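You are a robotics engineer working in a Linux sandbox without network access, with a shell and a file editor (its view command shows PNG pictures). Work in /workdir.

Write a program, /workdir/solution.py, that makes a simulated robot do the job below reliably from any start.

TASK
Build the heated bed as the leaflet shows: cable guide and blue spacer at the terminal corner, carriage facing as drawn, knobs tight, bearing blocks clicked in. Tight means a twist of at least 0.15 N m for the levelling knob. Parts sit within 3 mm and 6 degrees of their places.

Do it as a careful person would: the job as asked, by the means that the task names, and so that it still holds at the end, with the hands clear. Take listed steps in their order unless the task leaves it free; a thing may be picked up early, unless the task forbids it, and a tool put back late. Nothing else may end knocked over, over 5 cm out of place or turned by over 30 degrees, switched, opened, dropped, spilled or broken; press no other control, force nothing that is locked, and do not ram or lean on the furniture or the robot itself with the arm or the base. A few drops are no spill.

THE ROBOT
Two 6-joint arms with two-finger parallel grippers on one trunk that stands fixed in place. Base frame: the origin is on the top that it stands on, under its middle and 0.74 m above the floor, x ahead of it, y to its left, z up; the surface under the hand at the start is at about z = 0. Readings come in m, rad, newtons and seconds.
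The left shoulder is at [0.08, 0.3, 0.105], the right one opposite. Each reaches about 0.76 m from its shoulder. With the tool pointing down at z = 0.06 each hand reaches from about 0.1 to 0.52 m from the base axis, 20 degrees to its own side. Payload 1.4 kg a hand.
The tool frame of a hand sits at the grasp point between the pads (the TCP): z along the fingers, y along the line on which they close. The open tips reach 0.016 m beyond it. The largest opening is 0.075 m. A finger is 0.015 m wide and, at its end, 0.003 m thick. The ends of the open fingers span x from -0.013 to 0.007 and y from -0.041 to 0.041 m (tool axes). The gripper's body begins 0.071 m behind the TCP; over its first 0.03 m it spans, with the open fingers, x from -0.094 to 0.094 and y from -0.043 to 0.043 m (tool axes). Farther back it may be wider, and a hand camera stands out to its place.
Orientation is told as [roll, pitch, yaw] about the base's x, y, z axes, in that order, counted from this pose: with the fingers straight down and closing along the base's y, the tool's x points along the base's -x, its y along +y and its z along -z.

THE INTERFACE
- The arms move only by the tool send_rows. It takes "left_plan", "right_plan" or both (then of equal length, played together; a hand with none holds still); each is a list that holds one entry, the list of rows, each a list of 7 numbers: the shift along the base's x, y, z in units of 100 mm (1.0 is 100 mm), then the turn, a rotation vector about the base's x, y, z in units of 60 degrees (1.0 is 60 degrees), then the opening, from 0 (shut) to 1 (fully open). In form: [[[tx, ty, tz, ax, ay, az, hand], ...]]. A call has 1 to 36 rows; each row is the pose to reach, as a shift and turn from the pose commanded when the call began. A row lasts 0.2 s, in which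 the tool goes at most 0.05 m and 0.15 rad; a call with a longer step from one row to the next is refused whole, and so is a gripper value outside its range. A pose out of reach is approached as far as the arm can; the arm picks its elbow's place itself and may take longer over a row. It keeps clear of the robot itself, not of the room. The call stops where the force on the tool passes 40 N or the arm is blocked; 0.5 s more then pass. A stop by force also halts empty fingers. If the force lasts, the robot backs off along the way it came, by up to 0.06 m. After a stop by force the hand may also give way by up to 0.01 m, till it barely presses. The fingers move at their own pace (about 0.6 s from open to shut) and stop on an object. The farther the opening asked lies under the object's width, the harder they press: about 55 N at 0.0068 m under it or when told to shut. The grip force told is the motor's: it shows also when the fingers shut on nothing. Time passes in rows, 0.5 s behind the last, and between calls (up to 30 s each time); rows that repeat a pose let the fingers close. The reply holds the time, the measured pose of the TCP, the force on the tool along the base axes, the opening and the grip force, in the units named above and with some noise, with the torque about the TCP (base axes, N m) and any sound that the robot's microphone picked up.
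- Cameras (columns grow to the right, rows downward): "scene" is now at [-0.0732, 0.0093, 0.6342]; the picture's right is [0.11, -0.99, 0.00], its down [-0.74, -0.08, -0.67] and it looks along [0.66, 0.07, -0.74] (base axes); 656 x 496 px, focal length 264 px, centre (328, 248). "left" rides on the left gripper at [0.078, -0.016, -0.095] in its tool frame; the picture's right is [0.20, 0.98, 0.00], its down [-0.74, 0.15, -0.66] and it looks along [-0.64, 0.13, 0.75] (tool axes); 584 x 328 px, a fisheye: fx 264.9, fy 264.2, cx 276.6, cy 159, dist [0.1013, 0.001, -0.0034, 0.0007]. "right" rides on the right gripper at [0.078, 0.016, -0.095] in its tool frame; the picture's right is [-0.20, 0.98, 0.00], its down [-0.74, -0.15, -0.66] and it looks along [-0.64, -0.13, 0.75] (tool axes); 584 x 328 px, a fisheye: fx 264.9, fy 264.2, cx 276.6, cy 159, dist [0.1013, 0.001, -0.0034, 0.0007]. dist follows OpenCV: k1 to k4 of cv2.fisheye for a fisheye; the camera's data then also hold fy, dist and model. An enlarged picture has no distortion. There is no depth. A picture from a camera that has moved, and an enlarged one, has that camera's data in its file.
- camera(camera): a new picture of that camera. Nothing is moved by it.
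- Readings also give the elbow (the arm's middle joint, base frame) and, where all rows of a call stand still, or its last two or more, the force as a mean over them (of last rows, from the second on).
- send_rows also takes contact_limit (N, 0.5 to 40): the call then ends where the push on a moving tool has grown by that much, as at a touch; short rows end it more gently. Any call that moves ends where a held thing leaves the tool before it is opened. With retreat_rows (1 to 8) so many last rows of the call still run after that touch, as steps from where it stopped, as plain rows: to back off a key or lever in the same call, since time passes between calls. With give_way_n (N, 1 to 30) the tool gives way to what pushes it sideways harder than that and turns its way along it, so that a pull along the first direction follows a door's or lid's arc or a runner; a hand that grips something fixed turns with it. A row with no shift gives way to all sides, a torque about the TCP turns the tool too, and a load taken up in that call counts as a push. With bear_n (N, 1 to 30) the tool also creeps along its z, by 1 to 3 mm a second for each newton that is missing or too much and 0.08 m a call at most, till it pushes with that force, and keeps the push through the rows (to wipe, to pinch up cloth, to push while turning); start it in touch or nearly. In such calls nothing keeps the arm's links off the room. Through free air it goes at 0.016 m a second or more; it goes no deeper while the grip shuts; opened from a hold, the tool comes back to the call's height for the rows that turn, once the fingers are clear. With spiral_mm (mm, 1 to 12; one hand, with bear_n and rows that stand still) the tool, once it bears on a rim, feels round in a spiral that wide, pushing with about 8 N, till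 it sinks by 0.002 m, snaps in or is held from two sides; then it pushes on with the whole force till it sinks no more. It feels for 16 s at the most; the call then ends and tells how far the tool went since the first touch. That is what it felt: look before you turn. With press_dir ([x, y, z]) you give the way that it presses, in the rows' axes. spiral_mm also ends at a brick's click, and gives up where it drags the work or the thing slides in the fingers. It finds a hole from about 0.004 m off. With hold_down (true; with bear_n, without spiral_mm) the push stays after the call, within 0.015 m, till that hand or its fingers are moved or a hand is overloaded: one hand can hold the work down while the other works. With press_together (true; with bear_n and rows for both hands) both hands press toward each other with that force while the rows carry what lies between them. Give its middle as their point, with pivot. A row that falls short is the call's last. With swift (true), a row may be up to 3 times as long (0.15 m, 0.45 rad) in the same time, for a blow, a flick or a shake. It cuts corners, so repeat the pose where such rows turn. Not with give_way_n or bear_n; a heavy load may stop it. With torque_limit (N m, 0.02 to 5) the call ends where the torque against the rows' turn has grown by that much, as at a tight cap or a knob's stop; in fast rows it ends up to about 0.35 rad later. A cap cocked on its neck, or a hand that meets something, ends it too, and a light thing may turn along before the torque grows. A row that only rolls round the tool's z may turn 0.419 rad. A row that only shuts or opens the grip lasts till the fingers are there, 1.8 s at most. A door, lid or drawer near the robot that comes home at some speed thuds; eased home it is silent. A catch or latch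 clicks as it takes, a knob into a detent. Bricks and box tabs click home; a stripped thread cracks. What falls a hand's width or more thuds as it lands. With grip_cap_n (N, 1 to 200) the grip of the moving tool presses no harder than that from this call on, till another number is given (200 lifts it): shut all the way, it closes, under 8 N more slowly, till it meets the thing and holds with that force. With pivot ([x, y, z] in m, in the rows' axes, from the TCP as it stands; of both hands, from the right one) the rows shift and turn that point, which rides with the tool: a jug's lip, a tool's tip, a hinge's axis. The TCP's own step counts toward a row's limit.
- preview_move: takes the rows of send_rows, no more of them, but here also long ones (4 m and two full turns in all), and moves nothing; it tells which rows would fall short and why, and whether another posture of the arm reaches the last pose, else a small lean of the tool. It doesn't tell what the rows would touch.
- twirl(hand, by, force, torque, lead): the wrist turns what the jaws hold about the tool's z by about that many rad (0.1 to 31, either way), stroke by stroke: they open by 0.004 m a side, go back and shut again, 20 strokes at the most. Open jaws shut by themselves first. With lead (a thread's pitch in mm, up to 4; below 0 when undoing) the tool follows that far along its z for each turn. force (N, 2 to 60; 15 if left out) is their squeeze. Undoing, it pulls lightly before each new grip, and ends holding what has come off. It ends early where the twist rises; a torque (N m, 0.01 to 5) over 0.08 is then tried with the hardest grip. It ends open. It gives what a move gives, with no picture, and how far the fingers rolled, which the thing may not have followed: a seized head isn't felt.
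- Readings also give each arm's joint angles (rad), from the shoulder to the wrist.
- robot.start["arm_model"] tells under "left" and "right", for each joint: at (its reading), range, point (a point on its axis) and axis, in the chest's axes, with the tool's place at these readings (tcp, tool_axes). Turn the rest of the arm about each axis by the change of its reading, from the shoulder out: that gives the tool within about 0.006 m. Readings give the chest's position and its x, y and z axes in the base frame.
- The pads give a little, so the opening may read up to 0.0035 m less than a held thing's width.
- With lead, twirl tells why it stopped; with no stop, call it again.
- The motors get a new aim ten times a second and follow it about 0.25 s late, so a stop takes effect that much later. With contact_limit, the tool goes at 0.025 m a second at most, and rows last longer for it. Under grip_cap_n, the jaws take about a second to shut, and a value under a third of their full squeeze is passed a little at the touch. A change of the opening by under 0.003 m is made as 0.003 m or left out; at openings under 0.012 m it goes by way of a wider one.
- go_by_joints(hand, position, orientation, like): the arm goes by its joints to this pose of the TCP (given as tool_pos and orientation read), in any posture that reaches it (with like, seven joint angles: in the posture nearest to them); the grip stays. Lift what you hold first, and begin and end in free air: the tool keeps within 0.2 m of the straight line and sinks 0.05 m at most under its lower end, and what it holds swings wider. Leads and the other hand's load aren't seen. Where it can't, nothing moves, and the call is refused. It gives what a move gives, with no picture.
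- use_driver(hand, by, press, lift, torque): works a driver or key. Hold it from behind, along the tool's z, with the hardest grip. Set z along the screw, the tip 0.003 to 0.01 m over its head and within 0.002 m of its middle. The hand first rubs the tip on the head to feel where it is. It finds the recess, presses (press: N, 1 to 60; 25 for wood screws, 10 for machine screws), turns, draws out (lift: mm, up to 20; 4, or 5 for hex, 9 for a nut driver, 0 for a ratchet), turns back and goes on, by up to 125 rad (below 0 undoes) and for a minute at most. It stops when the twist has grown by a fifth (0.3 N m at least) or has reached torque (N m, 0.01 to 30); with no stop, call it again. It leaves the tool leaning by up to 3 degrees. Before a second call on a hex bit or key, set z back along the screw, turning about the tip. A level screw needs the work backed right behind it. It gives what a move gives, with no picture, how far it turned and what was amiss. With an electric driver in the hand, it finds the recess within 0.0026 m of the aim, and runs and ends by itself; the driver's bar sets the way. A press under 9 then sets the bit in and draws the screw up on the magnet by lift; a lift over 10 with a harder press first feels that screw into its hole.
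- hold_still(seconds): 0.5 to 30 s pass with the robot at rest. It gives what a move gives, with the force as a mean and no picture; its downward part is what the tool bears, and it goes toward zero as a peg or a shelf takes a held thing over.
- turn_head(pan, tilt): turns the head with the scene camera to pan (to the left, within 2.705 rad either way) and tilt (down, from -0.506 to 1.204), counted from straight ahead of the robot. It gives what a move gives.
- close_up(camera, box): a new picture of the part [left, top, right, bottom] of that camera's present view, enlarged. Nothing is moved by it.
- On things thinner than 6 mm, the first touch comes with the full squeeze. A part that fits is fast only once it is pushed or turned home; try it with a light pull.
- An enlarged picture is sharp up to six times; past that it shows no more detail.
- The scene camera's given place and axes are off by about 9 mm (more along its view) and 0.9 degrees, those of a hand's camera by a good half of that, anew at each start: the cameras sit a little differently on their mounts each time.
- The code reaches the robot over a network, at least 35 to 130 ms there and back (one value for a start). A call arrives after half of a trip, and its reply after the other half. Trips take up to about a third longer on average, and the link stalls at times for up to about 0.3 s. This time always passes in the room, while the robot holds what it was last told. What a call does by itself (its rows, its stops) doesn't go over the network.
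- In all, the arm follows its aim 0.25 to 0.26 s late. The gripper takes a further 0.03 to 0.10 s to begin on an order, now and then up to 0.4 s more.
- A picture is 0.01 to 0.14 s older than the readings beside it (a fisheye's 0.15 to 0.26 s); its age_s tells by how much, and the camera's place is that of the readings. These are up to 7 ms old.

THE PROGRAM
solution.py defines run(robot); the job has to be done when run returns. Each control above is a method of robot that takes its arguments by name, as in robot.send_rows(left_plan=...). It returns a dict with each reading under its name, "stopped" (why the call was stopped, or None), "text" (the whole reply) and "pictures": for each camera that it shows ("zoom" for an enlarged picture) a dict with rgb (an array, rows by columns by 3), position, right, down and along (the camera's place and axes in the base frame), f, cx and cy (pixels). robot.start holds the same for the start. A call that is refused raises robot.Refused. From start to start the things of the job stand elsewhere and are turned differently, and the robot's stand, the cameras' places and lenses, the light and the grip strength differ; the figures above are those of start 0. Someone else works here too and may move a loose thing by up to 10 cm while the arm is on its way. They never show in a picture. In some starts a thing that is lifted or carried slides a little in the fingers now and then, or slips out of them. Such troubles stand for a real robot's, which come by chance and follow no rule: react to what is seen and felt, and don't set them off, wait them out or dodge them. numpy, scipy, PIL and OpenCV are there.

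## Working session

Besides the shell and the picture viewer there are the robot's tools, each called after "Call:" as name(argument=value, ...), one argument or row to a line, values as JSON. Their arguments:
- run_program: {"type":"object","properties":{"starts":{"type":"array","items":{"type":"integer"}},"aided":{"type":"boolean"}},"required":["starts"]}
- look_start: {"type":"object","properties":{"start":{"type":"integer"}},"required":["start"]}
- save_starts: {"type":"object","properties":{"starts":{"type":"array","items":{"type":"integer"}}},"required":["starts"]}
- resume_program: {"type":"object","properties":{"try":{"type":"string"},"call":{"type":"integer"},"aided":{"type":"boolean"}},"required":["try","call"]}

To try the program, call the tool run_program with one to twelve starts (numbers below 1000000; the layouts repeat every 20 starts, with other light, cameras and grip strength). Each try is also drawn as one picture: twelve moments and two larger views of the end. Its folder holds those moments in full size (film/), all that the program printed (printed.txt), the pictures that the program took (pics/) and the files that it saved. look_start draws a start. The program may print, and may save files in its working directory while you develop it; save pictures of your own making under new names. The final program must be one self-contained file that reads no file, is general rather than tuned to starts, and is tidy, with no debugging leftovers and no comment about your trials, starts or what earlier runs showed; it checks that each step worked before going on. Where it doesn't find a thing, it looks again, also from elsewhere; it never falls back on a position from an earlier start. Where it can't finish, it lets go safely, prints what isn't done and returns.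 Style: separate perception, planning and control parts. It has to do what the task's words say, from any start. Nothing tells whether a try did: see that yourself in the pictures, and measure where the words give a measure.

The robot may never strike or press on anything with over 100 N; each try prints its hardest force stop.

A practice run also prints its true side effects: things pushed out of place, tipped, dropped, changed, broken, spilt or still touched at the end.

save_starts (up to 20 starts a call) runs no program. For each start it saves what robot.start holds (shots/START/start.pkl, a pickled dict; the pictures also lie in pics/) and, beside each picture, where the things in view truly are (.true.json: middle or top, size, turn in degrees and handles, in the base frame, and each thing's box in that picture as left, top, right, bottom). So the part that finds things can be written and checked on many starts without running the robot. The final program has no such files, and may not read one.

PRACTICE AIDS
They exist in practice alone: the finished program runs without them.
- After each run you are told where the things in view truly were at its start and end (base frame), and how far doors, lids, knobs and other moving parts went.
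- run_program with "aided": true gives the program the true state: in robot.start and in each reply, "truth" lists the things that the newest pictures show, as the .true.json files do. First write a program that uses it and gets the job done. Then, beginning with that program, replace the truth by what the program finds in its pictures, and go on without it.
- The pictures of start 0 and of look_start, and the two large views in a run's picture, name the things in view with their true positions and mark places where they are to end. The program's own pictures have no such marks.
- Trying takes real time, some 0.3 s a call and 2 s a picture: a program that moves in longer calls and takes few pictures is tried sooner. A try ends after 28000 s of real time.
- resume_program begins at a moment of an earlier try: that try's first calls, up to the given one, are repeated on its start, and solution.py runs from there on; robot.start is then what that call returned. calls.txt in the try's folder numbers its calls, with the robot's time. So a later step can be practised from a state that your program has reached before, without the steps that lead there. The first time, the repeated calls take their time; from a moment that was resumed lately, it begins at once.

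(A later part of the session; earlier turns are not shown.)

```bash
cd /workdir && sed -n 1,420p src/70_job.py
```

```text
# ----------------------------------------------------------------------------
# Job
# ----------------------------------------------------------------------------

Load = namedtuple("Load", "part in_tool width leg")
# Views of the bed for calibrating: swing and reach beside the bed's middle, height, yaw and tilt of the tool.
CALIBRATION_VIEWS = ((0, -0.04, 0.13, 0, 15), (0.2, -0.08, 0.08, -60, 5), (0.05, -0.05, 0.075, -95, 0),
                     (0, -0.15, 0.09, -20, -8), (0, 0.02, 0.08, 15, 28), (-0.2, -0.08, 0.08, 65, 5),
                     (0.1, -0.1, 0.1, 30, 10), (-0.1, -0.02, 0.09, -30, 20))
HEAD_VIEWS = ((0, 1.0), (-0.6, 1.0), (0.6, 1.0), (0, 0.8))
# Views of the bench from a hand: swing toward the other arm, reach and tilt of the tool.
SEARCH_VIEWS = ((10, 0.4, 25), (-30, 0.21, 0), (10, 0.21, 0), (50, 0.21, 0), (-70, 0.21, 0), (45, 0.4, 25))
WIDE_REACH = (30, 20, 12, 7, 4, 3)
KNOB_TRAVEL, THREAD_PITCH, THREADING_SINK = 4.5 * MM, 0.8 * MM, 3 * MM
SEATING_TWIST, FIRM_TWIST, CLICK_PUSH = 0.2, 0.3, 34
SAFE_HEIGHT = 60 * MM
ATTEMPTS = 12
# Where a part is tried over its place, in mm along and across the hand's heading.
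ENTRY_PROBES = ((0, 0), (0, 0), (-1, 0), (1, 0), (0, -1), (0, 1), (-2, 0), (2, 0))
# The depths (mm) that a part has to reach, one after the other, to count as having entered its place.
ENTRY_DEPTHS = {GUIDE: (3.2, 7), SHORT_SPACER: (3.2, 7), TALL_SPACER: (3.2, 7), CARRIAGE: (3.2,), KNOB: (4.5,),
                BLOCK: (2.6,)}


def around(point, radius):
    return point + radius * np.vstack([np.eye(3), -np.eye(3)])


def surroundings(shape, place, margin):
    """Points that frame a close-up of a part."""
    return around(apply(place, shape.centre), min(shape.radius + margin, 0.06))


def look_alikes(shape, place):
    """The poses that a rough sight of a part may have mistaken for this one."""
    turns = {BLOCK: range(0, 180, 30), GUIDE: (0, -20, 20, 180), KNOB: (0, 10, 20)}.get(shape, [0])
    return [place @ pose(shape.centre) @ pose(yaw=turn * DEG) @ pose(-shape.centre)
            for turn in (turns if shape.upright is shape else (0, 180))]


def at_rest(place, floor=0.0):
    """A measured pose made level on its floor, unless the part clearly lies on something else."""
    return place if lean_of(place) > 3.5 * DEG or abs(place[2, 3] - floor) > 7 * MM else levelled(place, floor)


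def seat_fault(slot, seat, place):
    """What is wrong with a part seen at a place, or None if it sits in its seat."""
    if place is None:
        return "is not seen in its place"
    error = motion_vector(invert(seat) @ place)
    if np.linalg.norm(error[:2]) > 4 * MM:
        return "sits beside its place"
    if error[2] > (KNOB_TRAVEL if slot.shape is KNOB else 0) + 3.5 * MM:
        return "sits too high"
    if lean_of(invert(seat) @ place) > 6 * DEG:
        return "sits cocked"
    if slot.shape is GUIDE and abs(error[5]) > 3 * DEG:
        return "is turned askew"
    if slot.shape is BLOCK and not slot.pressed_home:
        return "has not clicked in"
    return None


class Workplace:
    """The robot at its bench: looks at things and moves the hands through free air."""

    def __init__(self, robot):
        self.robot, self.head, self.bench = robot, Head(robot), Bench()
        self.hands = [Hand(robot, "right"), Hand(robot, "left")]
        self.planner = Planner(self.bench, [hand.arm for hand in self.hands], self.permits)

    def hand_of(self, arm):
        return next(hand for hand in self.hands if hand.arm is arm)

    def permits(self, arm, postures):
        hand = self.hand_of(arm)
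        self.clear_way(hand)
        return hand.permits(postures)

    # Moving

    def body(self, hand):
        if hand.load:
            return loaded_body(hand.arm, hand.width, hand.load.part.shape, hand.load.in_tool)
        return hand_body(hand.arm, round(max(hand.opening, hand.width), 3))

    def clear_way(self, hand=None):
        """Parks all hands but the one given."""
        for other in self.hands:
            if other is not hand and not other.parked:
                self.travel(other, self.posture(other, np.sign(other.arm.foot[1]) * 70 * DEG, 0.22, 0.15))
                other.parked = True

    def travel(self, hand, joints, **options):
        """Takes the hand to a posture on a way that clears what is known to be on the bench."""
        path = [joints]
        if self.bench.bed is not None:
            path = self.planner.route(hand.arm, hand.joints, joints, self.body(hand), hand.load and hand.load.part)
        hand.parked = False
        hand.move(path, **options)

    @staticmethod
    def bearing(hand, place):
        """The swing and the reach of a place, counted from the arm's own axis."""
        x, y = (place[:3, 3] - hand.arm.foot)[:2]
        return np.arctan2(y, x), np.hypot(x, y)

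    def posture(self, hand, swing, reach, height, yaw=0.0, tilt=10 * DEG):
        """The joint angles for a tool pose given about the arm's own axis, drawn in till it is in reach and free."""
        tools = [tool_pose(hand.arm.foot + [r * np.cos(swing), r * np.sin(swing), height], swing + yaw, tilt)
                 for r in np.arange(max(reach, 0.19), 0.165, -0.01)]
        joints, room = hand.arm.solve(tools)
        free = room > JOINT_MARGIN
        if self.bench.bed is not None:
            obstacles = self.planner.room()
            free &= [self.body(hand).clearance(tool, obstacles) > 15 * MM for tool in tools]
        if not free.any():
            raise Trouble(f"a pose is out of the {hand.side} arm's reach")
        return joints[np.argmax(free)]

    def hover(self, hand, tool, height):
        """Comes down to a pose over the tool's, as high as asked or as the arm can."""
        self.clear_way(hand)
        heights = np.arange(height + 15 * MM, 0, -5 * MM)
        joints, room = hand.arm.solve([raised(tool, h) for h in heights])
        if room.max() <= 0.02:
            raise Trouble(f"a pose is out of the {hand.side} arm's reach")
        top = np.argmax(room > min(0.04, room.max() - 0.01))
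        self.travel(hand, joints[top])
        hand.go(raised(tool, min(height, heights[top] - 8 * MM)), hold=1)

    # Seeing

    def view_from(self, hand, *posture):
        """Takes the hand to a posture; returns its wide picture from there, or None if it can't get there."""
        self.clear_way(hand)
        hand.opening = max(hand.opening, SWEEP_OPENING)
        with suppress(Trouble):
            self.travel(hand, self.posture(hand, *posture), hold=2)
            return hand.picture()
        return None

    def fit(self, hand, shape, guess, pictures, leeway, reaches, blockers=()):
        """A shape's pose on the bench, fitted to pictures of the hand's camera."""
        to_camera = invert(hand.camera)
        blockers = hand.own_solids() + placed(blockers, to_camera)
        leeway = leeway * [1, 1, 1, 1, 1, 1 if shape.period else 0.001]
        fit = fit_pose(pictures, to_camera @ guess, shape.outline, blockers, leeway, reaches)
        log("  fit", shape.name, [shot(shape.name, p, (fit.pose, shape.outline, blockers)) for p in pictures], pstr(guess), "->", pstr(hand.camera @ fit.pose), fit.support, fit.count, np.sqrt(np.diag(fit.spread))[:3] / MM)  #dbg
        keepfit(_N[0], hand, shape, to_camera @ guess, pictures, blockers, leeway, reaches)  #dbg
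        return fit._replace(pose=hand.camera @ fit.pose)

    def best_fit(self, hand, shape, guesses, *arguments):
        return max((self.fit(hand, shape, guess, *arguments) for guess in guesses), key=lambda fit: fit.support)

    def load_solids(self, hand):
        return placed(hand.load.part.shape.solids, hand.tool @ hand.load.in_tool) if hand.load else []

    def see_bed(self, hand, wide, close):
        """The bed's pose as this hand sees it now."""
        def blockers(bed):
            return self.load_solids(hand) + self.bench.mounted_solids(bed)

        bed = self.bench.bed
        fit = self.fit(hand, BED, bed, [wide], leeway(8, 3, 1, 3), (24, 14, 8, 5, 3, 3), blockers(bed))
        bed = fit.pose
        if fit.support < 0.7 or fit.count < 40:
            own = hand.own_solids() + placed(self.load_solids(hand), invert(hand.camera))
            found = find_flat(BED, wide, hand.camera, own, leeway(8, 3, 1, 4), yaw_of(self.bench.bed))
            if found and found.support > fit.support:
                bed = hand.camera @ found.pose
            elif fit.support < 0.55 or fit.count < 40:
                raise Trouble("the heated bed is not where it was")
        bed = self.fit(hand, BED, bed, [wide, close], leeway(2, 2, 0.5, 1), (5, 3, 2), blockers(bed)).pose
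        self.bench.bed = levelled(bed)
        return bed

    def see_carriage(self, hand, wide):
        """The pose of the loose carriage in a hand's picture, or None."""
        view = wide, hand.camera, hand.own_solids()
        fit = find_flat(CARRIAGE, *view, leeway(8, 3, 1, 4)) or find_fallen_carriage(*view, self.bench.bed)
        return fit and hand.camera @ fit.pose

    def see_parts(self, hand, wide):
        """Notes the small loose parts that a hand's picture shows, and returns them."""
        blockers = hand.own_solids() + placed(self.load_solids(hand), invert(hand.camera))
        shown = self.bench.update(wide, hand.camera, blockers)
        log("  parts", shot("parts", wide), [(p.shape.name[:2], pstr(p.pose)) for p in shown])  #dbg
        return shown

    def find_bed(self):
        """Finds the bed with the scene camera; the first sight of it also sets that camera right."""
        self.clear_way()
        known = self.bench.bed
        for pan, tilt in HEAD_VIEWS:
            self.head.turn(pan, tilt)
            wide = self.head.wide()
            camera = self.head.camera(wide)
            rough = find_flat(BED, wide, camera, [], leeway(10, 15, 1.2, 4), None if known is None else yaw_of(known))
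            if rough:
                close = self.head.zoom(wide, wide.pixels(rough.pose[:3, 3]), 2.6 * wide.size[1] / wide.f)
                riders = self.bench.mounted_solids(rough.pose)
                fit = fit_pose([close], rough.pose, BED.outline, riders, leeway(5, 10, 1, 1), (8, 5, 3, 2))
                log("bed", shot("scene", close, (fit.pose, BED.outline, riders)), pstr(camera @ fit.pose), fit.support)  #dbg
                self.bench.bed = levelled(camera @ fit.pose)
                if known is None:
                    self.head.error = invert(wide.read_pose) @ self.bench.bed @ invert(fit.pose)
                return wide
        raise Trouble("the heated bed is not to be seen")

    def survey(self, wide):
        """Notes the leaflet and the loose parts that the scene camera shows."""
        camera = self.head.camera(wide)
        bed = placed(BED.rough[:1], invert(camera) @ self.bench.bed)
        surfaces = surface_map(wide, camera, bed)
        if self.bench.leaflet is None:
            self.bench.leaflet = find_leaflet(surfaces)
        if self.bench.missing(CARRIAGE):
            place, share = match_plan(surfaces, carriage_plan, 0.19, np.arange(0, 90, 5) * DEG)
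            if share < 0.55:
                close = self.head.zoom(wide, wide.pixels(bed[0].centre), 2.2)
                fit = find_fallen_carriage(close, camera, [], self.bench.bed)
                log("  fallen", shot("fallen", close, *[(fit.pose, CARRIAGE.outline, [])] if fit else []), share, fit and (pstr(camera @ fit.pose), fit.support))  #dbg
                place = fit and at_rest(camera @ fit.pose)
            if place is not None:
                self.bench.loose.append(Part(CARRIAGE, place))
        pixels = np.argwhere(np.max([shape.colour(wide.rgb) for shape in SMALL_SHAPES], axis=0) > 0.3)
        if not self.bench.mounted:
            pixels = pixels[wide.cover(bed)[tuple(pixels.T)] == 0]
        pixels = pixels[self.bench.in_sight(camera[:3, 3], wide.ground_point(camera, pixels[:, ::-1], 0.01)), ::-1]
        for _ in range(8):
            if len(pixels) < 4:
                break
            first = pixels[np.argmin(pixels.sum(1))]
            group = pixels[(abs(pixels - first) < wide.size / 4.5).all(1)]
            middle = (group.min(0) + group.max(0)) / 2
            close = self.head.zoom(wide, middle, 2.8)
            shown = self.bench.update(close, camera, [])  #dbg
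            log("  tile", shot("tile", close), [(p.shape.name[:2], pstr(p.pose)) for p in shown])  #dbg
            #fin self.bench.update(close, camera, [])
            pixels = pixels[(abs(pixels - middle) > wide.size / 6.5).any(1)]

    def search(self):
        """Looks over the bench from one place after another, till all parts are found."""
        for pan, tilt in HEAD_VIEWS[:3]:
            if self.bench.complete():
                return
            self.clear_way()
            self.head.turn(pan, tilt)
            self.survey(self.head.wide())
        for hand, (swing, reach, tilt) in product(self.hands, SEARCH_VIEWS):
            if self.bench.complete():
                return
            wide = self.view_from(hand, -np.sign(hand.arm.foot[1]) * swing * DEG, reach, 0.15, 0, tilt * DEG)
            if wide:
                self.see_parts(hand, wide)
                place = self.see_carriage(hand, wide) if self.bench.missing(CARRIAGE) else None
                if place is not None:
                    self.bench.loose.append(Part(CARRIAGE, at_rest(place)))

    def calibrate(self, hand):
        """Learns how the arm and its camera differ from their readings, from views of the bed."""
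        bed, views = self.bench.bed, []
        swing, reach = self.bearing(hand, bed)
        for aside, farther, height, yaw, tilt in CALIBRATION_VIEWS:
            wide = self.view_from(hand, swing + aside, min(reach, 0.46) + farther, height, yaw * DEG, tilt * DEG)
            fit = wide and self.fit(hand, BED, bed, [wide], leeway(20, 20, 3.5, 3.5), (50, 35, 20, 10, 6, 4, 3, 2))
            if fit and fit.support > 0.75 and fit.count > 100:
                views.append((hand.joints, bed @ invert(fit.pose) @ hand.camera))
                misfits = hand.arm.calibrate(views)
                log("  misfits", misfits, hand.arm.errors[:6] / DEG, hand.arm.errors[6:9] / MM, hand.arm.errors[12:15] / MM)  #dbg
                if (misfits < 4).sum() >= 6:
                    return
        if len(views) < 4:
            raise Trouble(f"the {hand.side} hand's camera does not make out the bed")

    def prepare(self):
        """Finds the things and calibrates both arms."""
        self.survey(self.find_bed())
        log("leaflet", self.bench.leaflet is not None and pstr(self.bench.leaflet), self.bench.complete())  #dbg
        for hand in reversed(self.hands):
            self.calibrate(hand)


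class Job(Workplace):
    """The steps of the leaflet.  stance is the one being tried, which is blamed if there is trouble."""

    def __init__(self, robot):
        super().__init__(robot)
        self.stance, self.upset = None, False

    # Taking

    def measure(self, hand, part, place, wide):
        """The shape in which a part lies near a place before the hand's camera, and its fit."""
        def fit_near(shape, near):
            fit = self.best_fit(hand, shape, look_alikes(shape, near), pictures, leeway(4, 2, 0.3, 12), *others)
            if fit.support < 0.85:
                leaning = self.best_fit(hand, shape, [fit.pose, near], pictures, leeway(5, 6, 6, 12), *others)
                fit = likelier(fit, leaning)
            share = 0 if self.bench.is_mounted(shape, fit.pose) else min(1, fit.count / 60)
            return shape, fit._replace(support=share * fit.support)

        close = hand.picture(surroundings(part.shape, place, 6 * MM))
        pictures, reaches = ([wide, close], (5, 3, 3)) if part.shape is CARRIAGE else ([close], WIDE_REACH)
        others = reaches, self.bench.beside(part.shape, place, part)
        choices = [fit_near(part.shape, place)]
        if choices[0][1].support < 0.85 or part.shape in TIPPED_SHAPES:
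            for shape in [shape for kind in SMALL_KINDS if part.shape in kind for shape in kind]:
                sightings = find_small_parts(close, hand.camera, hand.own_solids(), lambda *_: place[2, 3], [[shape]])
                choices += [fit_near(shape, sighting.pose) for sighting in sightings]
        return max(choices, key=lambda choice: choice[1].support + 0.08 * (choice[0] in SMALL_SHAPES))

    def examine(self, hand, part):
        """Measures a part that lies before the hand's camera; returns by how much it seems higher than it is."""
        wide = hand.picture()
        if part.shape is CARRIAGE:
            place = self.see_carriage(hand, wide)
        else:
            self.see_parts(hand, wide)
            place = part.pose if part in self.bench.loose else None
        if place is not None:
            part.shape, fit = self.measure(hand, part, place, wide)
            if fit.support > 0.6:
                part.pose = at_rest(fit.pose, part.pose[2, 3])
                return fit.pose[2, 3] - part.pose[2, 3]
        self.bench.loose = [other for other in self.bench.loose if other is not part]
        raise Trouble(f"the {part.shape.name} is not seen where it was")

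    def inspect(self, part):
        """Measures a part from close above, since it may not lie as it seemed to; returns the part."""
        for hand in sorted(self.hands, key=lambda hand: self.bearing(hand, part.pose)[1]):
            if self.view_from(hand, *self.bearing(hand, part.pose), 0.08, 0, 10 * DEG):
                self.examine(hand, part)
                break
        return part

    def approach(self, slot):
        """Brings a hand over a part for the slot; returns the hand and the leg as that hand sees it."""
        parts = self.bench.parts(slot.shape)
        for _ in range(5):
            leg = self.planner.leg(parts, slot) or self.planner.leg([self.inspect(part) for part in parts], slot)
            if not leg:
                raise Trouble(f"no hand can take the {slot.shape.name} where it lies and bring it to its place")
            hand, parts, shape, self.stance = self.hand_of(leg.take.hold.arm), [leg.part], leg.part.shape, leg.take
            log("leg", slot.name, hand.side, leg.take.hold.yaw, leg.take.hold.tilt / DEG, pstr(leg.part.pose), "relay" if not leg.slot else "", pstr(leg.leave.place), leg.take.merit, leg.leave.merit)  #dbg
            hand.opening = grip_width(shape, leg.take.hold) + TAKING_GAP
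            self.hover(hand, leg.take.tool, LOOK_HEIGHT)
            height = self.examine(hand, leg.part)
            leg = leg.part.shape is shape and self.planner.amended(leg)
            if leg and ground_gap(leg.take.tool, hand.tool) < 0.02 and angle_between(leg.take.tool, hand.tool) < 0.3:
                return hand, leg._replace(take=leg.take._replace(place=raised(leg.take.place, height)))
        raise Trouble(f"no settled way to take the {slot.shape.name}")

    def grasp(self, hand, leg):
        """Comes down on the leg's part and closes the fingers on it."""
        shape, place, grip = leg.part.shape, leg.take.place, GRIPS[leg.part.shape]
        goal = place @ grasp_offset(shape, leg.take.hold)
        hand.go(raised(goal, shape.height - grip.point[2] * MM + 6 * MM))
        hand.centre(goal, 2 * MM, 3)
        if not hand.lower(raised(goal, MM), 8 * MM):
            raise Trouble(f"the fingers met something on their way to the {shape.name}")
        hand.centre(goal, MM, 3, slack=1.5 * MM)
        close = hand.picture(surroundings(shape, place, 5 * MM))
        fit = self.fit(hand, shape, place, [close], leeway(2, 1.5, 0.3, 3), (20, 10, 5, 3),
                       self.bench.beside(shape, place, leg.slot if leg.slot in self.bench.mounted else leg.part))
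        if fit.support < 0.5 or ground_gap(fit.pose, place) > 4 * MM:
            raise Trouble(f"the {shape.name} has moved")
        hand.grip(0, grip_cap_n=grip.squeeze)
        narrowest = min([*grip.widths.values(), *grip.spare.values()]) * MM
        if not narrowest - 5 * MM < hand.width < grip_width(shape, leg.take.hold) + 3 * MM:
            raise Trouble(f"the fingers did not close on the {shape.name}")
        in_tool = invert(hand.tool) @ fit.pose
        in_tool[1, 3] -= apply(in_tool, np.array(grip.point) * MM)[1]
        hand.load = Load(leg.part, in_tool, hand.width, leg)

    def see_load(self, hand, pictures=None):
        """Measures how the part lies in the fingers, in which it may have slid."""
        shape, guess = hand.load.part.shape, hand.tool @ hand.load.in_tool
        pictures = pictures or [hand.picture(surroundings(shape, guess, 5 * MM))]
        blockers = self.bench.beside(shape, guess, hand.load.leg.slot)
        fit = self.fit(hand, shape, guess, pictures, leeway(1, 0.7, 0.7, 4), (12, 6, 4, 3), blockers)
        if fit.support < 0.7:
            guesses = [raised(guess, height * MM) for height in (0, -4, 3)]
            if is_spare(shape, hand.load.leg.take.hold):
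                guesses += [guess @ pose(yaw=turn * DEG) for turn in (-40, -20, 20, 40)]
            slid = self.best_fit(hand, shape, guesses, pictures, leeway(3, 3, 5, 5), WIDE_REACH, blockers)
            fit = likelier(fit, slid)
        if fit.support < 0.4:
            raise Trouble(f"the {shape.name} is not seen in the fingers")
        log("  in tool", pstr(hand.load.in_tool), "->", pstr(invert(hand.tool) @ fit.pose), motion_vector(invert(guess) @ fit.pose) / np.repeat([MM, DEG], 3))  #dbg
        hand.load = hand.load._replace(in_tool=invert(hand.tool) @ fit.pose)

    def let_go(self, hand, height):
        hand.grip(grip_width(hand.load.part.shape, hand.load.leg.take.hold) + LEAVING_GAP)
        hand.load = None
        hand.rise(height)

    def put_down(self, hand, stance):
        """Stands the held part on the table, however it has come to lie in the fingers."""
        def goal():
            landing = at_rest(stance.tool @ hand.load.in_tool)
            return raised(landing, -apply(landing, part.shape.corners)[:, 2].min()) @ invert(hand.load.in_tool)

        part, self.stance = hand.load.part, stance
        self.hover(hand, goal(), 12 * MM)
        with suppress(Trouble):
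            self.see_load(hand)
        hand.lower(raised(goal(), -3 * MM), 3 * MM, 4.0)
        hand.relax()
        place, shape = hand.tool @ hand.load.in_tool, part.shape
        if lean_of(stance.place) > 10 * DEG:
            place, shape = place @ shape.rest, shape.upright
        self.bench.loose.append(Part(shape, levelled(place)))
        self.let_go(hand, apply(hand.tool @ hand.load.in_tool, part.shape.corners)[:, 2].max() + 5 * MM)

    # Mounting
```

```bash
cd /workdir && sed -n 420,700p src/70_job.py
```

```text
    def sight(self, hand, slot, twin):
        """Measures the held part and the bed; returns the tool's pose for the part seated as its twin."""
        held = apply(hand.tool @ hand.load.in_tool, slot.shape.hull.corners)
        seat = apply(self.bench.bed, slot.seat[:3, 3])
        wide = hand.picture()
        if slot.shape is CARRIAGE:
            close = hand.picture(around(seat + 0.02 * UP, 0.06))
            self.see_load(hand, [wide, close])
        else:
            close = hand.picture(np.vstack([held, around(seat, 0.025)]))
            self.see_load(hand, [close])
        return self.see_bed(hand, wide, close) @ twin @ invert(hand.load.in_tool)

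    def is_threaded(self, hand, slot, twin, depth):
        """Whether a small part is seen so far down its stud; on top of it, the part or the arm may have yielded."""
        if slot.shape in (CARRIAGE, BLOCK):
            return True
        seat = self.sight(hand, slot, twin) @ hand.load.in_tool
        error = motion_vector(invert(seat) @ hand.tool @ hand.load.in_tool)
        log("  threaded", slot.name, depth / MM, (error - np.r_[0, 0, slot.entry, 0, 0, 0]) / np.repeat([MM, DEG], 3))  #dbg
        return error[2] < slot.entry - depth and np.linalg.norm(error[3:5]) < 7 * DEG

    def engage(self, hand, slot, twin):
        """Lowers the held part till it has entered its slot; returns the tool's pose for the part seated."""
        goal = self.bench.bed @ twin @ invert(hand.load.in_tool)
        for _ in range(2):
            self.hover(hand, goal, slot.entry + ENTRY_GAP)
            goal = self.sight(hand, slot, twin)
            if ground_gap(goal, hand.tool) < 15 * MM:
                break
        for aside in ENTRY_PROBES:
            hand.go(raised(goal, slot.entry + 4 * MM), hold=1)
            goal = self.sight(hand, slot, twin)
            points = apply(hand.load.in_tool, STUDS if slot.shape is CARRIAGE else np.zeros(3))
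            aim = pose(apply(pose(yaw=tool_yaw(goal)), np.r_[aside, 0] * MM)) @ goal
            hand.centre(raised(aim, slot.entry + 2.5 * MM), 0.45 * MM, 6, points, 1.5 * MM)
            log("  centred", ((apply(aim, points) - apply(hand.tool, points)) / MM).ravel())  #dbg
            if all(hand.lower(raised(aim, slot.entry - depth), 2 * MM) and self.is_threaded(hand, slot, twin, depth / 2)
                   for depth in np.array(ENTRY_DEPTHS[slot.shape]) * MM):
                return goal
            log("  STALL", ((apply(aim, points) - apply(hand.tool, points)) / MM).ravel())  #dbg
            hand.rise(ENTRY_GAP)
        raise Trouble(f"the {slot.name} does not go on")

    def push_home(self, hand, slot, twin, goal):
        """Takes a part that has entered its slot down to its seat and lets go."""
        if slot.shape is BLOCK:
            slot.pressed_home = hand.press(goal, CLICK_PUSH)
            log("  pressed", slot.pressed_home, difference(goal, hand.tool) / np.repeat([MM, DEG], 3))  #dbg
            if not slot.pressed_home and hand.tool[2, 3] - self.sight(hand, slot, twin)[2, 3] > slot.entry - MM:
                raise Trouble(f"the {slot.name} does not go into its pocket")
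        else:
            rest = KNOB_TRAVEL if slot.shape is KNOB else -MM
            hand.lower(raised(goal, rest), 6 * MM, play=MM)
            log("  down", difference(goal, hand.tool) / np.repeat([MM, DEG], 3))  #dbg
            hand.relax()
            height = hand.tool[2, 3] - goal[2, 3]
            if height > slot.entry - MM or height > rest + 5 * MM and not self.is_threaded(hand, slot, twin, 3 * MM):
                raise Trouble(f"the {slot.name} jams on its stud")
        self.bench.mounted.add(slot)
        self.let_go(hand, slot.entry + 10 * MM)

    def see_seat(self, hand, slot):
        """The poses of a slot's seat and of its part as the hand sees them; the latter is None if it isn't there."""
        shape, wide = slot.shape, hand.picture()
        close = hand.picture(surroundings(shape, self.bench.bed @ slot.seat, 15 * MM))
        bed = self.see_bed(hand, wide, close)
        seat, pictures = bed @ slot.seat, [wide, close] if shape is CARRIAGE else [close]
        blockers = placed(BED.studs + BED.raised[1:], bed) + self.bench.mounted_solids(bed, slot)
        likely = [pose(KNOB_TRAVEL / 2 * UP, turn * DEG) for turn in (0, 10, 20)] if shape is KNOB else [np.eye(4)]
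        fit = self.best_fit(hand, shape, seat @ likely, pictures, leeway(1, 2, 1, 8), WIDE_REACH[1:], blockers)
        if fit.support < 0.6:
            turns = {GUIDE: (0, -25, 25), KNOB: (0, 15)}.get(shape, [0])
            others = [pose(share * slot.entry * UP, turn * DEG) for share in (0.1, 0.55, 1) for turn in turns]
            other = self.best_fit(hand, shape, seat @ others, pictures, leeway(3, 4, 3, 12), WIDE_REACH, blockers)
            fit = likelier(fit, other)
        log("  seat", slot.name, motion_vector(invert(seat) @ fit.pose) / np.repeat([MM, DEG], 3), fit.support)  #dbg
        return seat, fit.pose if fit.support > 0.45 else None

    def check_seat(self, hand, slot):
        fault = seat_fault(slot, *self.see_seat(hand, slot))
        if fault:
            raise Trouble(f"the {slot.name} {fault}")

    def mend(self, slot):
        """Looks again at a slot that should be filled and sets its part right; returns False if it is empty."""
        self.stance = stance = self.planner.best_stance(self.planner.mountings(slot))
        hand, twin = self.hand_of(stance.hold.arm), invert(self.bench.bed) @ stance.place
        hand.opening = grip_width(slot.shape, stance.hold) + LEAVING_GAP + 2 * MM
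        self.hover(hand, stance.tool, slot.entry + 1.5 * ENTRY_GAP)
        seat, place = self.see_seat(hand, slot)
        if place is None or not seat_fault(slot, seat, place):
            return place is not None
        turn = invert(slot.seat) @ twin
        self.grasp(hand, Leg(Part(slot.shape, place), stance._replace(place=place @ turn), stance, slot))
        goal, height = seat @ turn @ invert(hand.load.in_tool), place[2, 3] - seat[2, 3]
        if height < slot.entry - 2 * MM and ground_gap(place, seat) < 4 * MM and lean_of(place) < 6 * DEG:
            hand.centre(goal, 0.6 * MM, 5, apply(hand.load.in_tool, slot.shape.hull.corners))
        else:
            self.bench.mounted.remove(slot)
            hand.rise(slot.entry + ENTRY_GAP - height)
            goal = self.engage(hand, slot, twin)
        self.push_home(hand, slot, twin, goal)
        self.check_seat(hand, slot)
        return True

    def fill(self, slot):
        """Fetches a part and mounts it, by way of other spots on the table if need be."""
        if slot in self.bench.mounted:
            if self.mend(slot):
                return
            self.bench.mounted.remove(slot)
        for _ in range(6):
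            self.search()
            if not self.bench.parts(slot.shape):
                # It may be in its slot after all, so the next attempt looks there first.
                self.bench.mounted.add(slot)
                raise Trouble(f"no {slot.shape.name} is to be seen")
            hand, leg = self.approach(slot)
            self.grasp(hand, leg)
            self.bench.loose.remove(leg.part)
            hand.rise(18 * MM)
            checkpoint(self, "held " + slot.name)  #dbg
            if leg.slot:
                self.stance, twin = leg.leave, invert(self.bench.bed) @ leg.leave.place
                self.push_home(hand, slot, twin, self.engage(hand, slot, twin))
                return self.check_seat(hand, slot)
            self.put_down(hand, leg.leave)
        raise Trouble(f"no hand gets the {slot.name} to its place")

    # Screwing

    def see_knob(self, hand, place):
        """The middle of the underside of a knob that sits on its stud near this place."""
        guesses = [pose(place, turn * DEG) for turn in (0, 10, 20)]
        close = hand.picture(surroundings(KNOB, guesses[0], 11 * MM))
        fit = self.best_fit(hand, KNOB, guesses, [close], leeway(3, 2, 0.5, 12), WIDE_REACH)
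        if fit.support < 0.5:
            raise Trouble("the knob is not seen on its stud")
        return fit.pose[:3, 3]

    def stroke(self, hand, tools, drift, sink):
        """Grips a knob and turns it through the tool poses; returns whether it got tight.

        The hand ends shifted by drift, and all the way it aims too low by sink, so as to bear on the knob.
        """
        hand.grip(0, grip_cap_n=200)
        start, tools = hand.tool[:3, 3] - tools[0, :3, 3], raised(tools, -sink)
        tools[:, :3, 3] += np.linspace(start, drift + start * UP, len(tools))
        postures, twists = hand.arm.postures(tools), []
        if hand.follow(postures[2::2], pace=2, swift=True, torque_limit=SEATING_TWIST):
            for posture in postures[np.argmin(abs(postures[:, 5] - hand.joints[5])) + 1:]:
                hand.send(hand.line(hand.aim, posture + hand.sag, 1.0))
                twists.append(hand.twist)
                if hand.twist > 2 * FIRM_TWIST or len(twists) > 2 and min(twists[-3:]) > FIRM_TWIST:
                    hand.relax()
                    return True
        return False

    def tighten(self, slot):
        """Screws a knob down, stroke by stroke, till it is tight on the carriage."""
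        place = apply(self.bench.bed, slot.seat[:3, 3]) + KNOB_TRAVEL / 2 * UP
        sweep = self.planner.sweep(slot, place)
        hand = self.hand_of(sweep.hold.arm)
        log("sweep", hand.side, len(sweep.tools), sweep.hold.tilt / DEG, sweep.merit)  #dbg
        self.stance = Stance(sweep.merit, sweep.hold, pose(place), pose(place) @ sweep.tools[0])
        hand.opening = SWEEP_OPENING
        self.hover(hand, self.stance.tool, 20 * MM)
        place = home = self.see_knob(hand, place)
        hand.centre(pose(place) @ sweep.tools[0], 2 * MM, 3)
        advance = THREAD_PITCH * len(sweep.tools) * SWEEP_STEP / (2 * np.pi)
        for count in range(int(2.5 * KNOB_TRAVEL / advance)):
            tools = pose(place) @ sweep.tools
            hand.centre(tools[0], 2 * MM, 6, slack=2 * MM)
            log("stroke", count, place / MM, difference(tools[0], hand.tool) / np.repeat([MM, DEG], 3), truth_knob())  #dbg
            tight = self.stroke(hand, tools, np.r_[(home - place)[:2], -advance], THREADING_SINK * (count < 2))
            hand.grip(SWEEP_OPENING)
            if tight:
                hand.rise(25 * MM)
                seat, knob = self.see_seat(hand, slot)
                if knob is None or knob[2, 3] - seat[2, 3] > 0.55 * KNOB_TRAVEL:
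                    raise Trouble(f"the {slot.name} has stuck before it is down")
                return
            back = hand.arm.postures(tools[::3])
            reached = np.argmin(abs(back[:, 5] - hand.joints[5]))
            hand.move(back[max(reached - 1, 0)::-1], hold=1, pace=3, swift=True)
            place = self.see_knob(hand, place)
        raise Trouble(f"the {slot.name} does not get tight")

    # The whole

    def install(self, slot):
        self.fill(slot)
        if slot.shape is KNOB:
            self.tighten(slot)

    def recover(self):
        """Empties the hands, lifts them and looks at what lies before them."""
        for hand in [hand for hand in self.hands if not hand.parked]:
            hand.relax()
            slot = hand.load and hand.load.leg.slot
            if slot in self.bench.mounted or not hand.holds():
                if slot:
                    self.bench.mounted.add(slot)
                hand.grip(max(hand.width + LEAVING_GAP, hand.opening))
                hand.load = None
            if hand.tips[2] < SAFE_HEIGHT:
                hand.rise(SAFE_HEIGHT - hand.tips[2])
            if hand.load:
                self.put_down(hand, self.planner.spot_for(hand.load.part, hand.load.leg.take))
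            if self.bench.bed is not None:
                self.see_parts(hand, hand.picture())

    def persist(self, action, *arguments, attempts=ATTEMPTS):
        """Tries an action several times, with a recovery after each trouble; returns whether it worked."""
        for attempt in range(attempts):
            try:
                self.stance = None
                if self.upset:
                    self.recover()
                    self.upset = False
                if attempt % 4 == 3:
                    self.survey(self.find_bed())
                action(*arguments)
                return True
            except (Trouble, self.robot.Refused, ValueError) as trouble:
                print(f"trouble: {trouble}")
                log("TROUBLE", action.__name__, trouble, "" if isinstance(trouble, Trouble) else traceback.format_exc())  #dbg
                checkpoint(self, "trouble %d" % _N[1])  #dbg
                self.upset = True
                self.planner.failed += [self.stance] * bool(self.stance)
        return False

    def build(self):
        """Goes through the leaflet's steps; returns the names of the parts that are not built in."""
        steps = self.bench.steps
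        undone = [slot for step in steps for slot in step]
        if getattr(self, "resumed", 0): undone = [slot for slot in undone if slot.name not in _DONE]  #dbg
        if getattr(self, "resumed", 0) or self.persist(self.prepare, attempts=3):  #dbg
        #fin if self.persist(self.prepare, attempts=3):
            checkpoint(self, "prepared")  #dbg
            for step in steps:
                if step[0].shape is CARRIAGE:
                    # The guide turns freely till it is clamped, and the fingers have worked beside it.
                    self.persist(self.mend, steps[0][0], attempts=3)
                for slot in sorted(step, key=lambda slot: -(self.bench.bed @ slot.seat)[1, 3]):
                    if slot not in undone: continue  #dbg
                    if not self.persist(self.install, slot):
                        return [slot.name for slot in undone]
                    undone.remove(slot)
                    _DONE.append(slot.name)  #dbg
                    checkpoint(self, slot.name)  #dbg
            undone = [slot for slot in steps[-1] if not self.persist(self.fill, slot)]
        return [slot.name for slot in undone]

    def leave(self):
        """Parks both hands; what one can't put away is set down right below it."""
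        if self.persist(self.clear_way, attempts=3):
            return
        for hand in self.hands:
            with suppress(Trouble):
                if hand.load:
                    hand.lower(raised(hand.tool, -hand.tips[2]), 5 * MM)
                    hand.relax()
                    self.let_go(hand, SAFE_HEIGHT)


def run(robot):
    job = Job(robot)
    undone = job.build()
    job.leave()
    print("not done: " + ", ".join(undone) if undone else "the heated bed is built")
```

```bash
cd /workdir && cat src/60_hand.py; cat dev/sum.sh; cat dev/lib.py
```

```text
# ----------------------------------------------------------------------------
# Control
# ----------------------------------------------------------------------------

FULL_OPENING = 75 * MM
ROW_SHIFT, ROW_TURN, MOST_ROWS = 40 * MM, 0.142, 36
TOUCH = 5.5
WIDE_VIEW, PICTURE_AGE = [70, 0, 490, 260], 0.26
# Half the backlash of each joint; the weight of the arm holds the second and third to one side.
PLAY = np.array([0.17, 0, 0, 0.08, 0.13, 0.15]) * DEG
# How far each motor trails its command through friction, and how much more for each metre of reach.
DRAG, DRAG_BY_REACH = np.array([[0.26, 0.27, 0.48, 0.58, 0.55, 0.38], [0, 1.25, 0, 0, 0, 0]]) * DEG


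def read_pose(reading, side):
    rotation = Rotation.from_euler("xyz", reading[side + "_orientation"]).as_matrix()
    return pose(reading[side + "_tool_pos"], rotation=rotation @ FINGERS_DOWN)


class Hand:
    """One arm with its gripper and camera, commanded in calibrated coordinates.

    Three sets of angles are kept: the aim that the motors were given, the motors
    as they read, and the joints, which follow the motors with some backlash.
    """

    def __init__(self, robot, side):
        self.robot, self.side = robot, side
        self.lens = {key: value for key, value in robot.start["pictures"][side].items() if key != "rgb"}
        mount = invert(read_pose(robot.start, side)) @ camera_pose(self.lens)
        self.arm = Arm(robot.start["arm_model"][side], np.array(robot.start["chest position"]), mount)
        self.gains = white_balance(robot.start["pictures"][side]["rgb"][:120, 150:420])
        self.opening, self.load, self.parked, self.snaps = FULL_OPENING, None, False, 0
        self.joints, self.sag = self.arm.home, np.zeros(6)
        self.note(robot.start)
        self.aim = self.motors

    def note(self, reply):
        """Takes in the readings of a reply."""
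        self.reply = reply  #dbg
        self.snaps += "snap" in str(reply.get("heard"))
        self.width = reply[self.side + "_gripper_width"]
        self.force = np.array(reply[self.side + "_contact_force"])
        self.twist = reply[self.side + "_ft_torque"][2]
        self.motors = np.array(reply[self.side + "_joint angles"])[JOINTS]
        self.sharpen(read_pose(reply, self.side))

    def sharpen(self, read_tool):
        """Refines the motors' rounded readings by the tool's read pose."""
        tool = self.arm.true_tool(self.motors) @ invert(self.arm.read_tool(self.motors)) @ read_tool
        self.motors = self.arm.solve(tool, self.motors)[0][0]
        self.joints = np.clip(self.joints, self.motors - PLAY, self.motors + PLAY)

    @property
    def tool(self):
        return self.arm.true_tool(self.joints)

    @property
    def camera(self):
        return self.tool @ self.arm.mount

    @property
    def tips(self):
        return apply(self.tool, FINGER_TIP * UP)

    def holds(self):
        """Whether the fingers are still on their load."""
        return bool(self.load) and self.width > 0.5 * self.load.width and self.opening == 0

    def own_solids(self):
        """The fingers in the camera's frame."""
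        return placed(fingers(self.width), invert(self.arm.mount))

    def picture(self, points=None):
        """The wide view, or a close-up of points on the bench, taken while the arm is at rest."""
        view = WIDE_VIEW if points is None else fisheye_box(self.lens, apply(invert(self.camera), points))
        for _ in range(3):
            before = self.tool
            time.sleep(PICTURE_AGE)
            picture = Picture(self.robot.close_up(camera=self.side, box=view)["pictures"]["zoom"], self.gains)
            self.sharpen(picture.read_pose @ invert(self.arm.read_mount))
            if np.linalg.norm(difference(self.tool, before)[:3]) < 0.4 * MM:
                break
        return picture

    def rows(self, aims):
        """The plan for a list of aims; its turns run on past half a turn without a jump."""
        start, rows, last = self.arm.read_tool(self.aim), [], np.zeros(3)
        for tool in self.arm.read_tool(np.array(aims)):
            shift, turn = np.split(difference(tool, start), 2)
            last = min(turn, turn - 2 * np.pi * unit(turn), key=lambda other: np.linalg.norm(other - last))
            rows.append(np.r_[shift / 0.1, last / (60 * DEG), self.opening / FULL_OPENING].tolist())
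        return {self.side + "_plan": [rows]}

    def send(self, aims, **options):
        """Sends one row for each aim; returns why the call was stopped, if it was."""
        try:
            reply = self.robot.send_rows(**self.rows(aims), **options)
        except self.robot.Refused as refusal:
            raise Trouble(f"the {self.side} hand's move was refused: {refusal}") from refusal
        self.note(reply)
        behind = difference(self.arm.read_tool(aims[-1]), self.arm.read_tool(self.motors))
        # Far behind its aim with nothing in the way, the arm has given that aim up.
        given_up = np.linalg.norm(behind * np.repeat([1, 0.2], 3)) > 0.12 and np.linalg.norm(self.force) < 14
        short = given_up or "out of reach" in reply["text"]
        stopped = reply["stopped"] or ("the arm fell short" if short else None)
        self.aim = self.motors if stopped else aims[-1]
        trace(self, aims, options)  #dbg
        return stopped

    def permits(self, postures):
        """Whether the robot would let the arm go through these postures."""
        ahead = np.r_[postures[0][0], self.arm.home[1:5], postures[0][5]]
        try:
            text = self.robot.preview_move(**self.rows([*np.linspace(self.aim, ahead, 4)[1:], *postures]))["text"]
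        except self.robot.Refused:
            return False
        short = re.search(r"fall short: row ([\d, ]+)", text)
        log("      preview", pstr(self.arm.true_tool(postures[-1])), text[:150])  #dbg
        return not short or max(map(int, re.findall(r"\d+", short[1]))) <= 3

    def drag(self, joints):
        return DRAG + DRAG_BY_REACH * ground_gap(self.arm.read_tool(joints), pose(self.arm.foot))

    def next_aim(self, aim, joints, target):
        """The aim that takes the joints on to a target.

        It leads each joint by its backlash and friction.  On a short way, where
        that lead is already there, the joint sticks and is pushed harder.
        """
        way, band = target - joints, PLAY + self.drag(target)
        sense, short = np.sign(way) * (abs(way) > 0.03 * DEG), abs(way).max() < 2.5 * DEG
        led = target + self.sag + sense * band * np.where(abs(way) < 0.5 * DEG, 0.8, 1)
        pushed = aim + 0.65 * way
        if short:
            return np.where(sense * (led - pushed) > 0, led, pushed)
        return np.where(sense, led, np.clip(pushed, led - band, led + band))

    def line(self, start, end, pace):
        """The aims, one for each row, on the way from one aim to another."""
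        probe = self.arm.read_tool(np.linspace(start, end, 9))
        steps = np.array([difference(b, a) for a, b in zip(probe, probe[1:])])
        longest = np.maximum(np.linalg.norm(steps[:, :3], axis=1) / ROW_SHIFT,
                             np.linalg.norm(steps[:, 3:], axis=1) / ROW_TURN).max()
        return list(np.linspace(start, end, 2 + int(8 * longest / pace))[1:])

    def follow(self, path, hold=0, pace=1.0, **options):
        """Moves along rows of joint angles; returns why it was stopped, if it was."""
        aims = [self.aim]
        for joints, target in zip([self.joints, *path], path):
            aims += self.line(aims[-1], self.next_aim(aims[-1], joints, target), pace)
        aims += aims[-1:] * hold
        for first in range(1, len(aims), MOST_ROWS):
            stopped = self.send(aims[first:first + MOST_ROWS], **options)
            if stopped:
                return stopped
        self.sag += 0.5 * (abs(target - joints) > 2 * DEG) * (target - self.joints)
        return None

    def move(self, path, **options):
        """Moves along rows of joint angles, where nothing should be met."""
        stopped = self.follow(path, **options)
        if stopped:
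            raise Trouble(f"the {self.side} hand was stopped: {stopped}")

    def shift(self, change, **options):
        """Moves the tool by a shift and a turn."""
        count = 1 + int(np.linalg.norm(change[:3]) / (25 * MM))
        tools = [advanced(self.tool, change * share) for share in np.arange(1, count + 1) / count]
        self.move(self.arm.postures(tools, self.joints), **options)

    def go(self, goal, **options):
        """Moves straight to a pose near by."""
        self.shift(difference(goal, self.tool), **options)

    def rise(self, height):
        """Lifts the fingertips straight up by most of the height; far out, the tool leans outward for it."""
        axis, tips = np.cross(unit((self.tool[:3, 3] - self.arm.foot) * [1, 1, 0]), UP), pose(FINGER_TIP * UP)
        goals = np.array([advanced(self.tool @ tips, np.r_[share * height * UP, lean * DEG * axis]) @ invert(tips)
                          for share in (1, 0.7) for lean in (0, 2, 4, 7, 10, 15, 20, -5, -10)])
        room = self.arm.solve(goals, self.joints)[1]
        goal = goals[np.argmax(room >= min(0.04, room.max()))]
        for _ in range(3):
            if difference(goal, self.tool)[2] > 4 * MM:
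                self.go(goal)

    def centre(self, goal, tolerance, calls, points=FINGER_TIP * UP, slack=np.inf):
        """Brings points of the tool over their goals, and to within slack of their height; returns whether they are."""
        for call in range(calls + 1):
            miss = difference(goal, self.tool)
            aside = np.linalg.norm((apply(goal, points) - apply(self.tool, points))[..., :2], axis=-1).max()
            if abs(miss[2]) < slack or miss[2] < 0 and self.force[2] > TOUCH:
                miss[2] = 0
            if aside < tolerance and not miss[2] or call == calls:
                return aside < tolerance and not miss[2]
            self.shift(miss)

    def lower(self, goal, step, push=TOUCH, play=0.0):
        """Sinks in steps to the goal, keeping over it within play; returns False if it meets something first."""
        for _ in range(40):
            miss = difference(goal, self.tool)
            if miss[2] > -0.7 * MM:
                return True
            if self.force[2] > push:
                break
            aside = miss[:2] - unit(miss[:2]) * min(play, np.linalg.norm(miss[:2]))
            self.shift(np.r_[aside, max(-step, min(miss[2], -1.5 * MM)), miss[3:]])
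        return False

    def press(self, goal, push):
        """Presses down harder and harder, keeping the goal's bearing; returns whether something snapped in."""
        before = self.snaps
        for _ in range(30):
            miss = difference(goal, self.tool)
            aside = miss[:2] - unit(miss[:2]) * min(MM, np.linalg.norm(miss[:2]))
            target = advanced(self.tool, np.r_[aside, -6 * MM, miss[3:]])
            stopped = self.send([self.aim + self.arm.postures(target, self.joints)[0] - self.joints])
            if stopped or self.snaps > before or self.force[2] > push:
                break
        self.relax()
        return self.snaps > before

    def relax(self):
        """Aims the motors at where they are, so that the tool presses on nothing."""
        self.send(self.line(self.aim, self.motors + self.sag, 0.6))

    def grip(self, opening, **options):
        """Sets the fingers' opening and waits for them."""
        self.opening = float(np.clip(opening, 0, FULL_OPENING))
        self.send([self.aim], **options)


class Head:
    """The scene camera; its error on the mount is taken from a sight of the bed."""

    def __init__(self, robot):
        self.robot, self.error, self.gains = robot, np.eye(4), None

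    def turn(self, pan, tilt):
        self.robot.turn_head(pan=float(pan), tilt=float(tilt))

    def wide(self):
        data = self.robot.camera(camera="scene")["pictures"]["scene"]
        if self.gains is None:
            plain = Picture(data, np.ones(3))
            cells = apply(invert(plain.read_pose), bench_grid())
            self.gains = white_balance(plain.colours(plain.pixels(cells))[plain.shows(cells)])
        return Picture(data, self.gains)

    def zoom(self, wide, middle, times):
        """A close-up around a pixel of the wide picture."""
        half = wide.size / times / 2
        middle = np.clip(middle, half, wide.size - half)
        view = [int(value) for value in np.r_[middle - half, middle + half]]
        return Picture(self.robot.close_up(camera="scene", box=view)["pictures"]["zoom"], self.gains)

    def camera(self, picture):
        return picture.read_pose @ self.error
#!/bin/bash
# sum.sh run : short summary of each try
for d in runs/$1*; do echo "$d: $(grep -c STALL $d/log.txt) stalls; $(grep -c relay $d/log.txt) relaylegs; $(grep CHECKPOINT $d/log.txt | tail -1)"; grep "TROUBLE" $d/log.txt | uniq -c | cut -c1-150; done
import sys,glob,pickle,json,time
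sys.path.insert(0,'/workdir/dev')
from mont import mont
for _f in sorted(glob.glob('/workdir/src/*.py')): exec(compile(open(_f).read(),_f,'exec'))
np.set_printoptions(precision=2,suppress=True,linewidth=170)
def startof(s): return pickle.load(open(f'/workdir/shots/{s}/start.pkl','rb'))
def truthof(s): return json.load(open(f'/workdir/shots/{s}/pics/000_scene.true.json'))['things']
def readtool(rd,h): return pose(rd[h+'_tool_pos'],rotation=Rotation.from_euler('xyz',rd[h+'_orientation']).as_matrix()@FINGERS_DOWN)
def armof(st,h): return Arm(st['arm_model'][h],np.array(st['chest position']),invert(readtool(st,h))@camera_pose(st['pictures'][h]))
def overlay(pic,T,outline,blockers=(),reach=3,im=None):
    im=pic.rgb.clip(0,255).astype('u1').copy() if im is None else im
    m=match_edges(pic,T,outline,list(blockers),reach)
    for r in m:
        u=pic.pixels(apply(T,r[:3]));e=abs((u-r[3:5])@r[5:7])
        cv2.circle(im,tuple(u.round().astype(int)),1,(0,255,0) if r[7]>0 and e<1.2 else (255,0,255),-1)
    return im

for _k, _s in enumerate(TIPPED_SHAPES): _s.name = "t%d %s" % (_k, _s.upright.name)
SHAPES={s.name:s for s in (BED,CARRIAGE)+SMALL_SHAPES+TIPPED_SHAPES}
def pstr(T): return "[%.1f %.1f %.1f | %.1f %.1f]" % (*(T[:3, 3] / MM), yaw_of(T) / DEG, lean_of(T) / DEG)
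def fits_of(run,shape=None,tags=None):
    """recorded fits of a run, ready to be replayed"""
    from PIL import Image
    d=glob.glob('/workdir/runs/%s*'%run)[0];index=[(j,json.load(open(j))) for j in sorted(glob.glob(d+'/pics/*zoom.json'))]
    keys=np.array([[m['f'],m['cx'],m['cy'],*m['position']] for j,m in index]);f=open(d+'/fits.pkl','rb')
    while True:
        try: r=pickle.load(f)
        except EOFError: return
        if shape and r['shape']!=shape or tags and r['tag'] not in tags: continue
        ks=[np.argmin(abs(keys-p).sum(1)) for p in r['pics']]
        r['pictures']=[Picture(dict(index[k][1],rgb=np.array(Image.open(index[k][0][:-4]+'png').convert('RGB'))),r['gains']) for k in ks]
        r['blockers']=[Solid(c) for c in r['blockers']];r['shape']=SHAPES[r['shape']]
        yield r
def refit(r,**kw):
    r=dict(r,**kw);return fit_pose(r['pictures'],r['guess'],r['shape'].outline,r['blockers'],r['leeway'],r['reaches'])
def rawof(run,tag):
    """the raw zoom picture (balanced) behind a debug picture"""
    from PIL import Image
    d=glob.glob('/workdir/runs/%s*'%run)[0];a=np.array(Image.open(glob.glob(d+'/d%03d_*'%tag)[0])).astype('f4')
    best=None
    for j in sorted(glob.glob(d+'/pics/*zoom.png')):
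        im=Image.open(j)
        if im.size!=a.shape[1::-1]: continue
        b=np.array(im.convert('RGB')).astype('f4');g=a.mean((0,1))/b.mean((0,1));e=abs(a[::4,::4]-b[::4,::4]*g).mean()
        if best is None or e<best[0]: best=(e,j,g,b)
        if e<1.5: break
    return Picture(dict(json.load(open(best[1][:-3]+'json')),rgb=best[3]),best[2])
def planner_of(run,ck):
    d0=glob.glob('/workdir/runs/%s*'%run)[0];d=pickle.load(open(d0+'/ck_%s.pkl'%ck,'rb'));st=pickle.load(open(d0+'/ck_start.pkl','rb'))
    b=Bench();b.bed,b.leaflet=d['bed'],d['leaflet'];b.loose=[Part(SHAPES[n],p) for n,p in d['loose']]
    b.mounted={s for t in b.steps for s in t if s.name in d['mounted']}
    arms=[armof(st,h) for h in ('right','left')]
    for a,e in zip(arms,d['hands']): a.set_errors(e['errors'])
    return Planner(b,arms,lambda a,p:True)
def sstr(P,s): return '%s y%d t%d m%.2f'%('RL'[P.arms.index(s.hold.arm)],s.hold.yaw,round(s.hold.tilt/DEG),s.merit)
```

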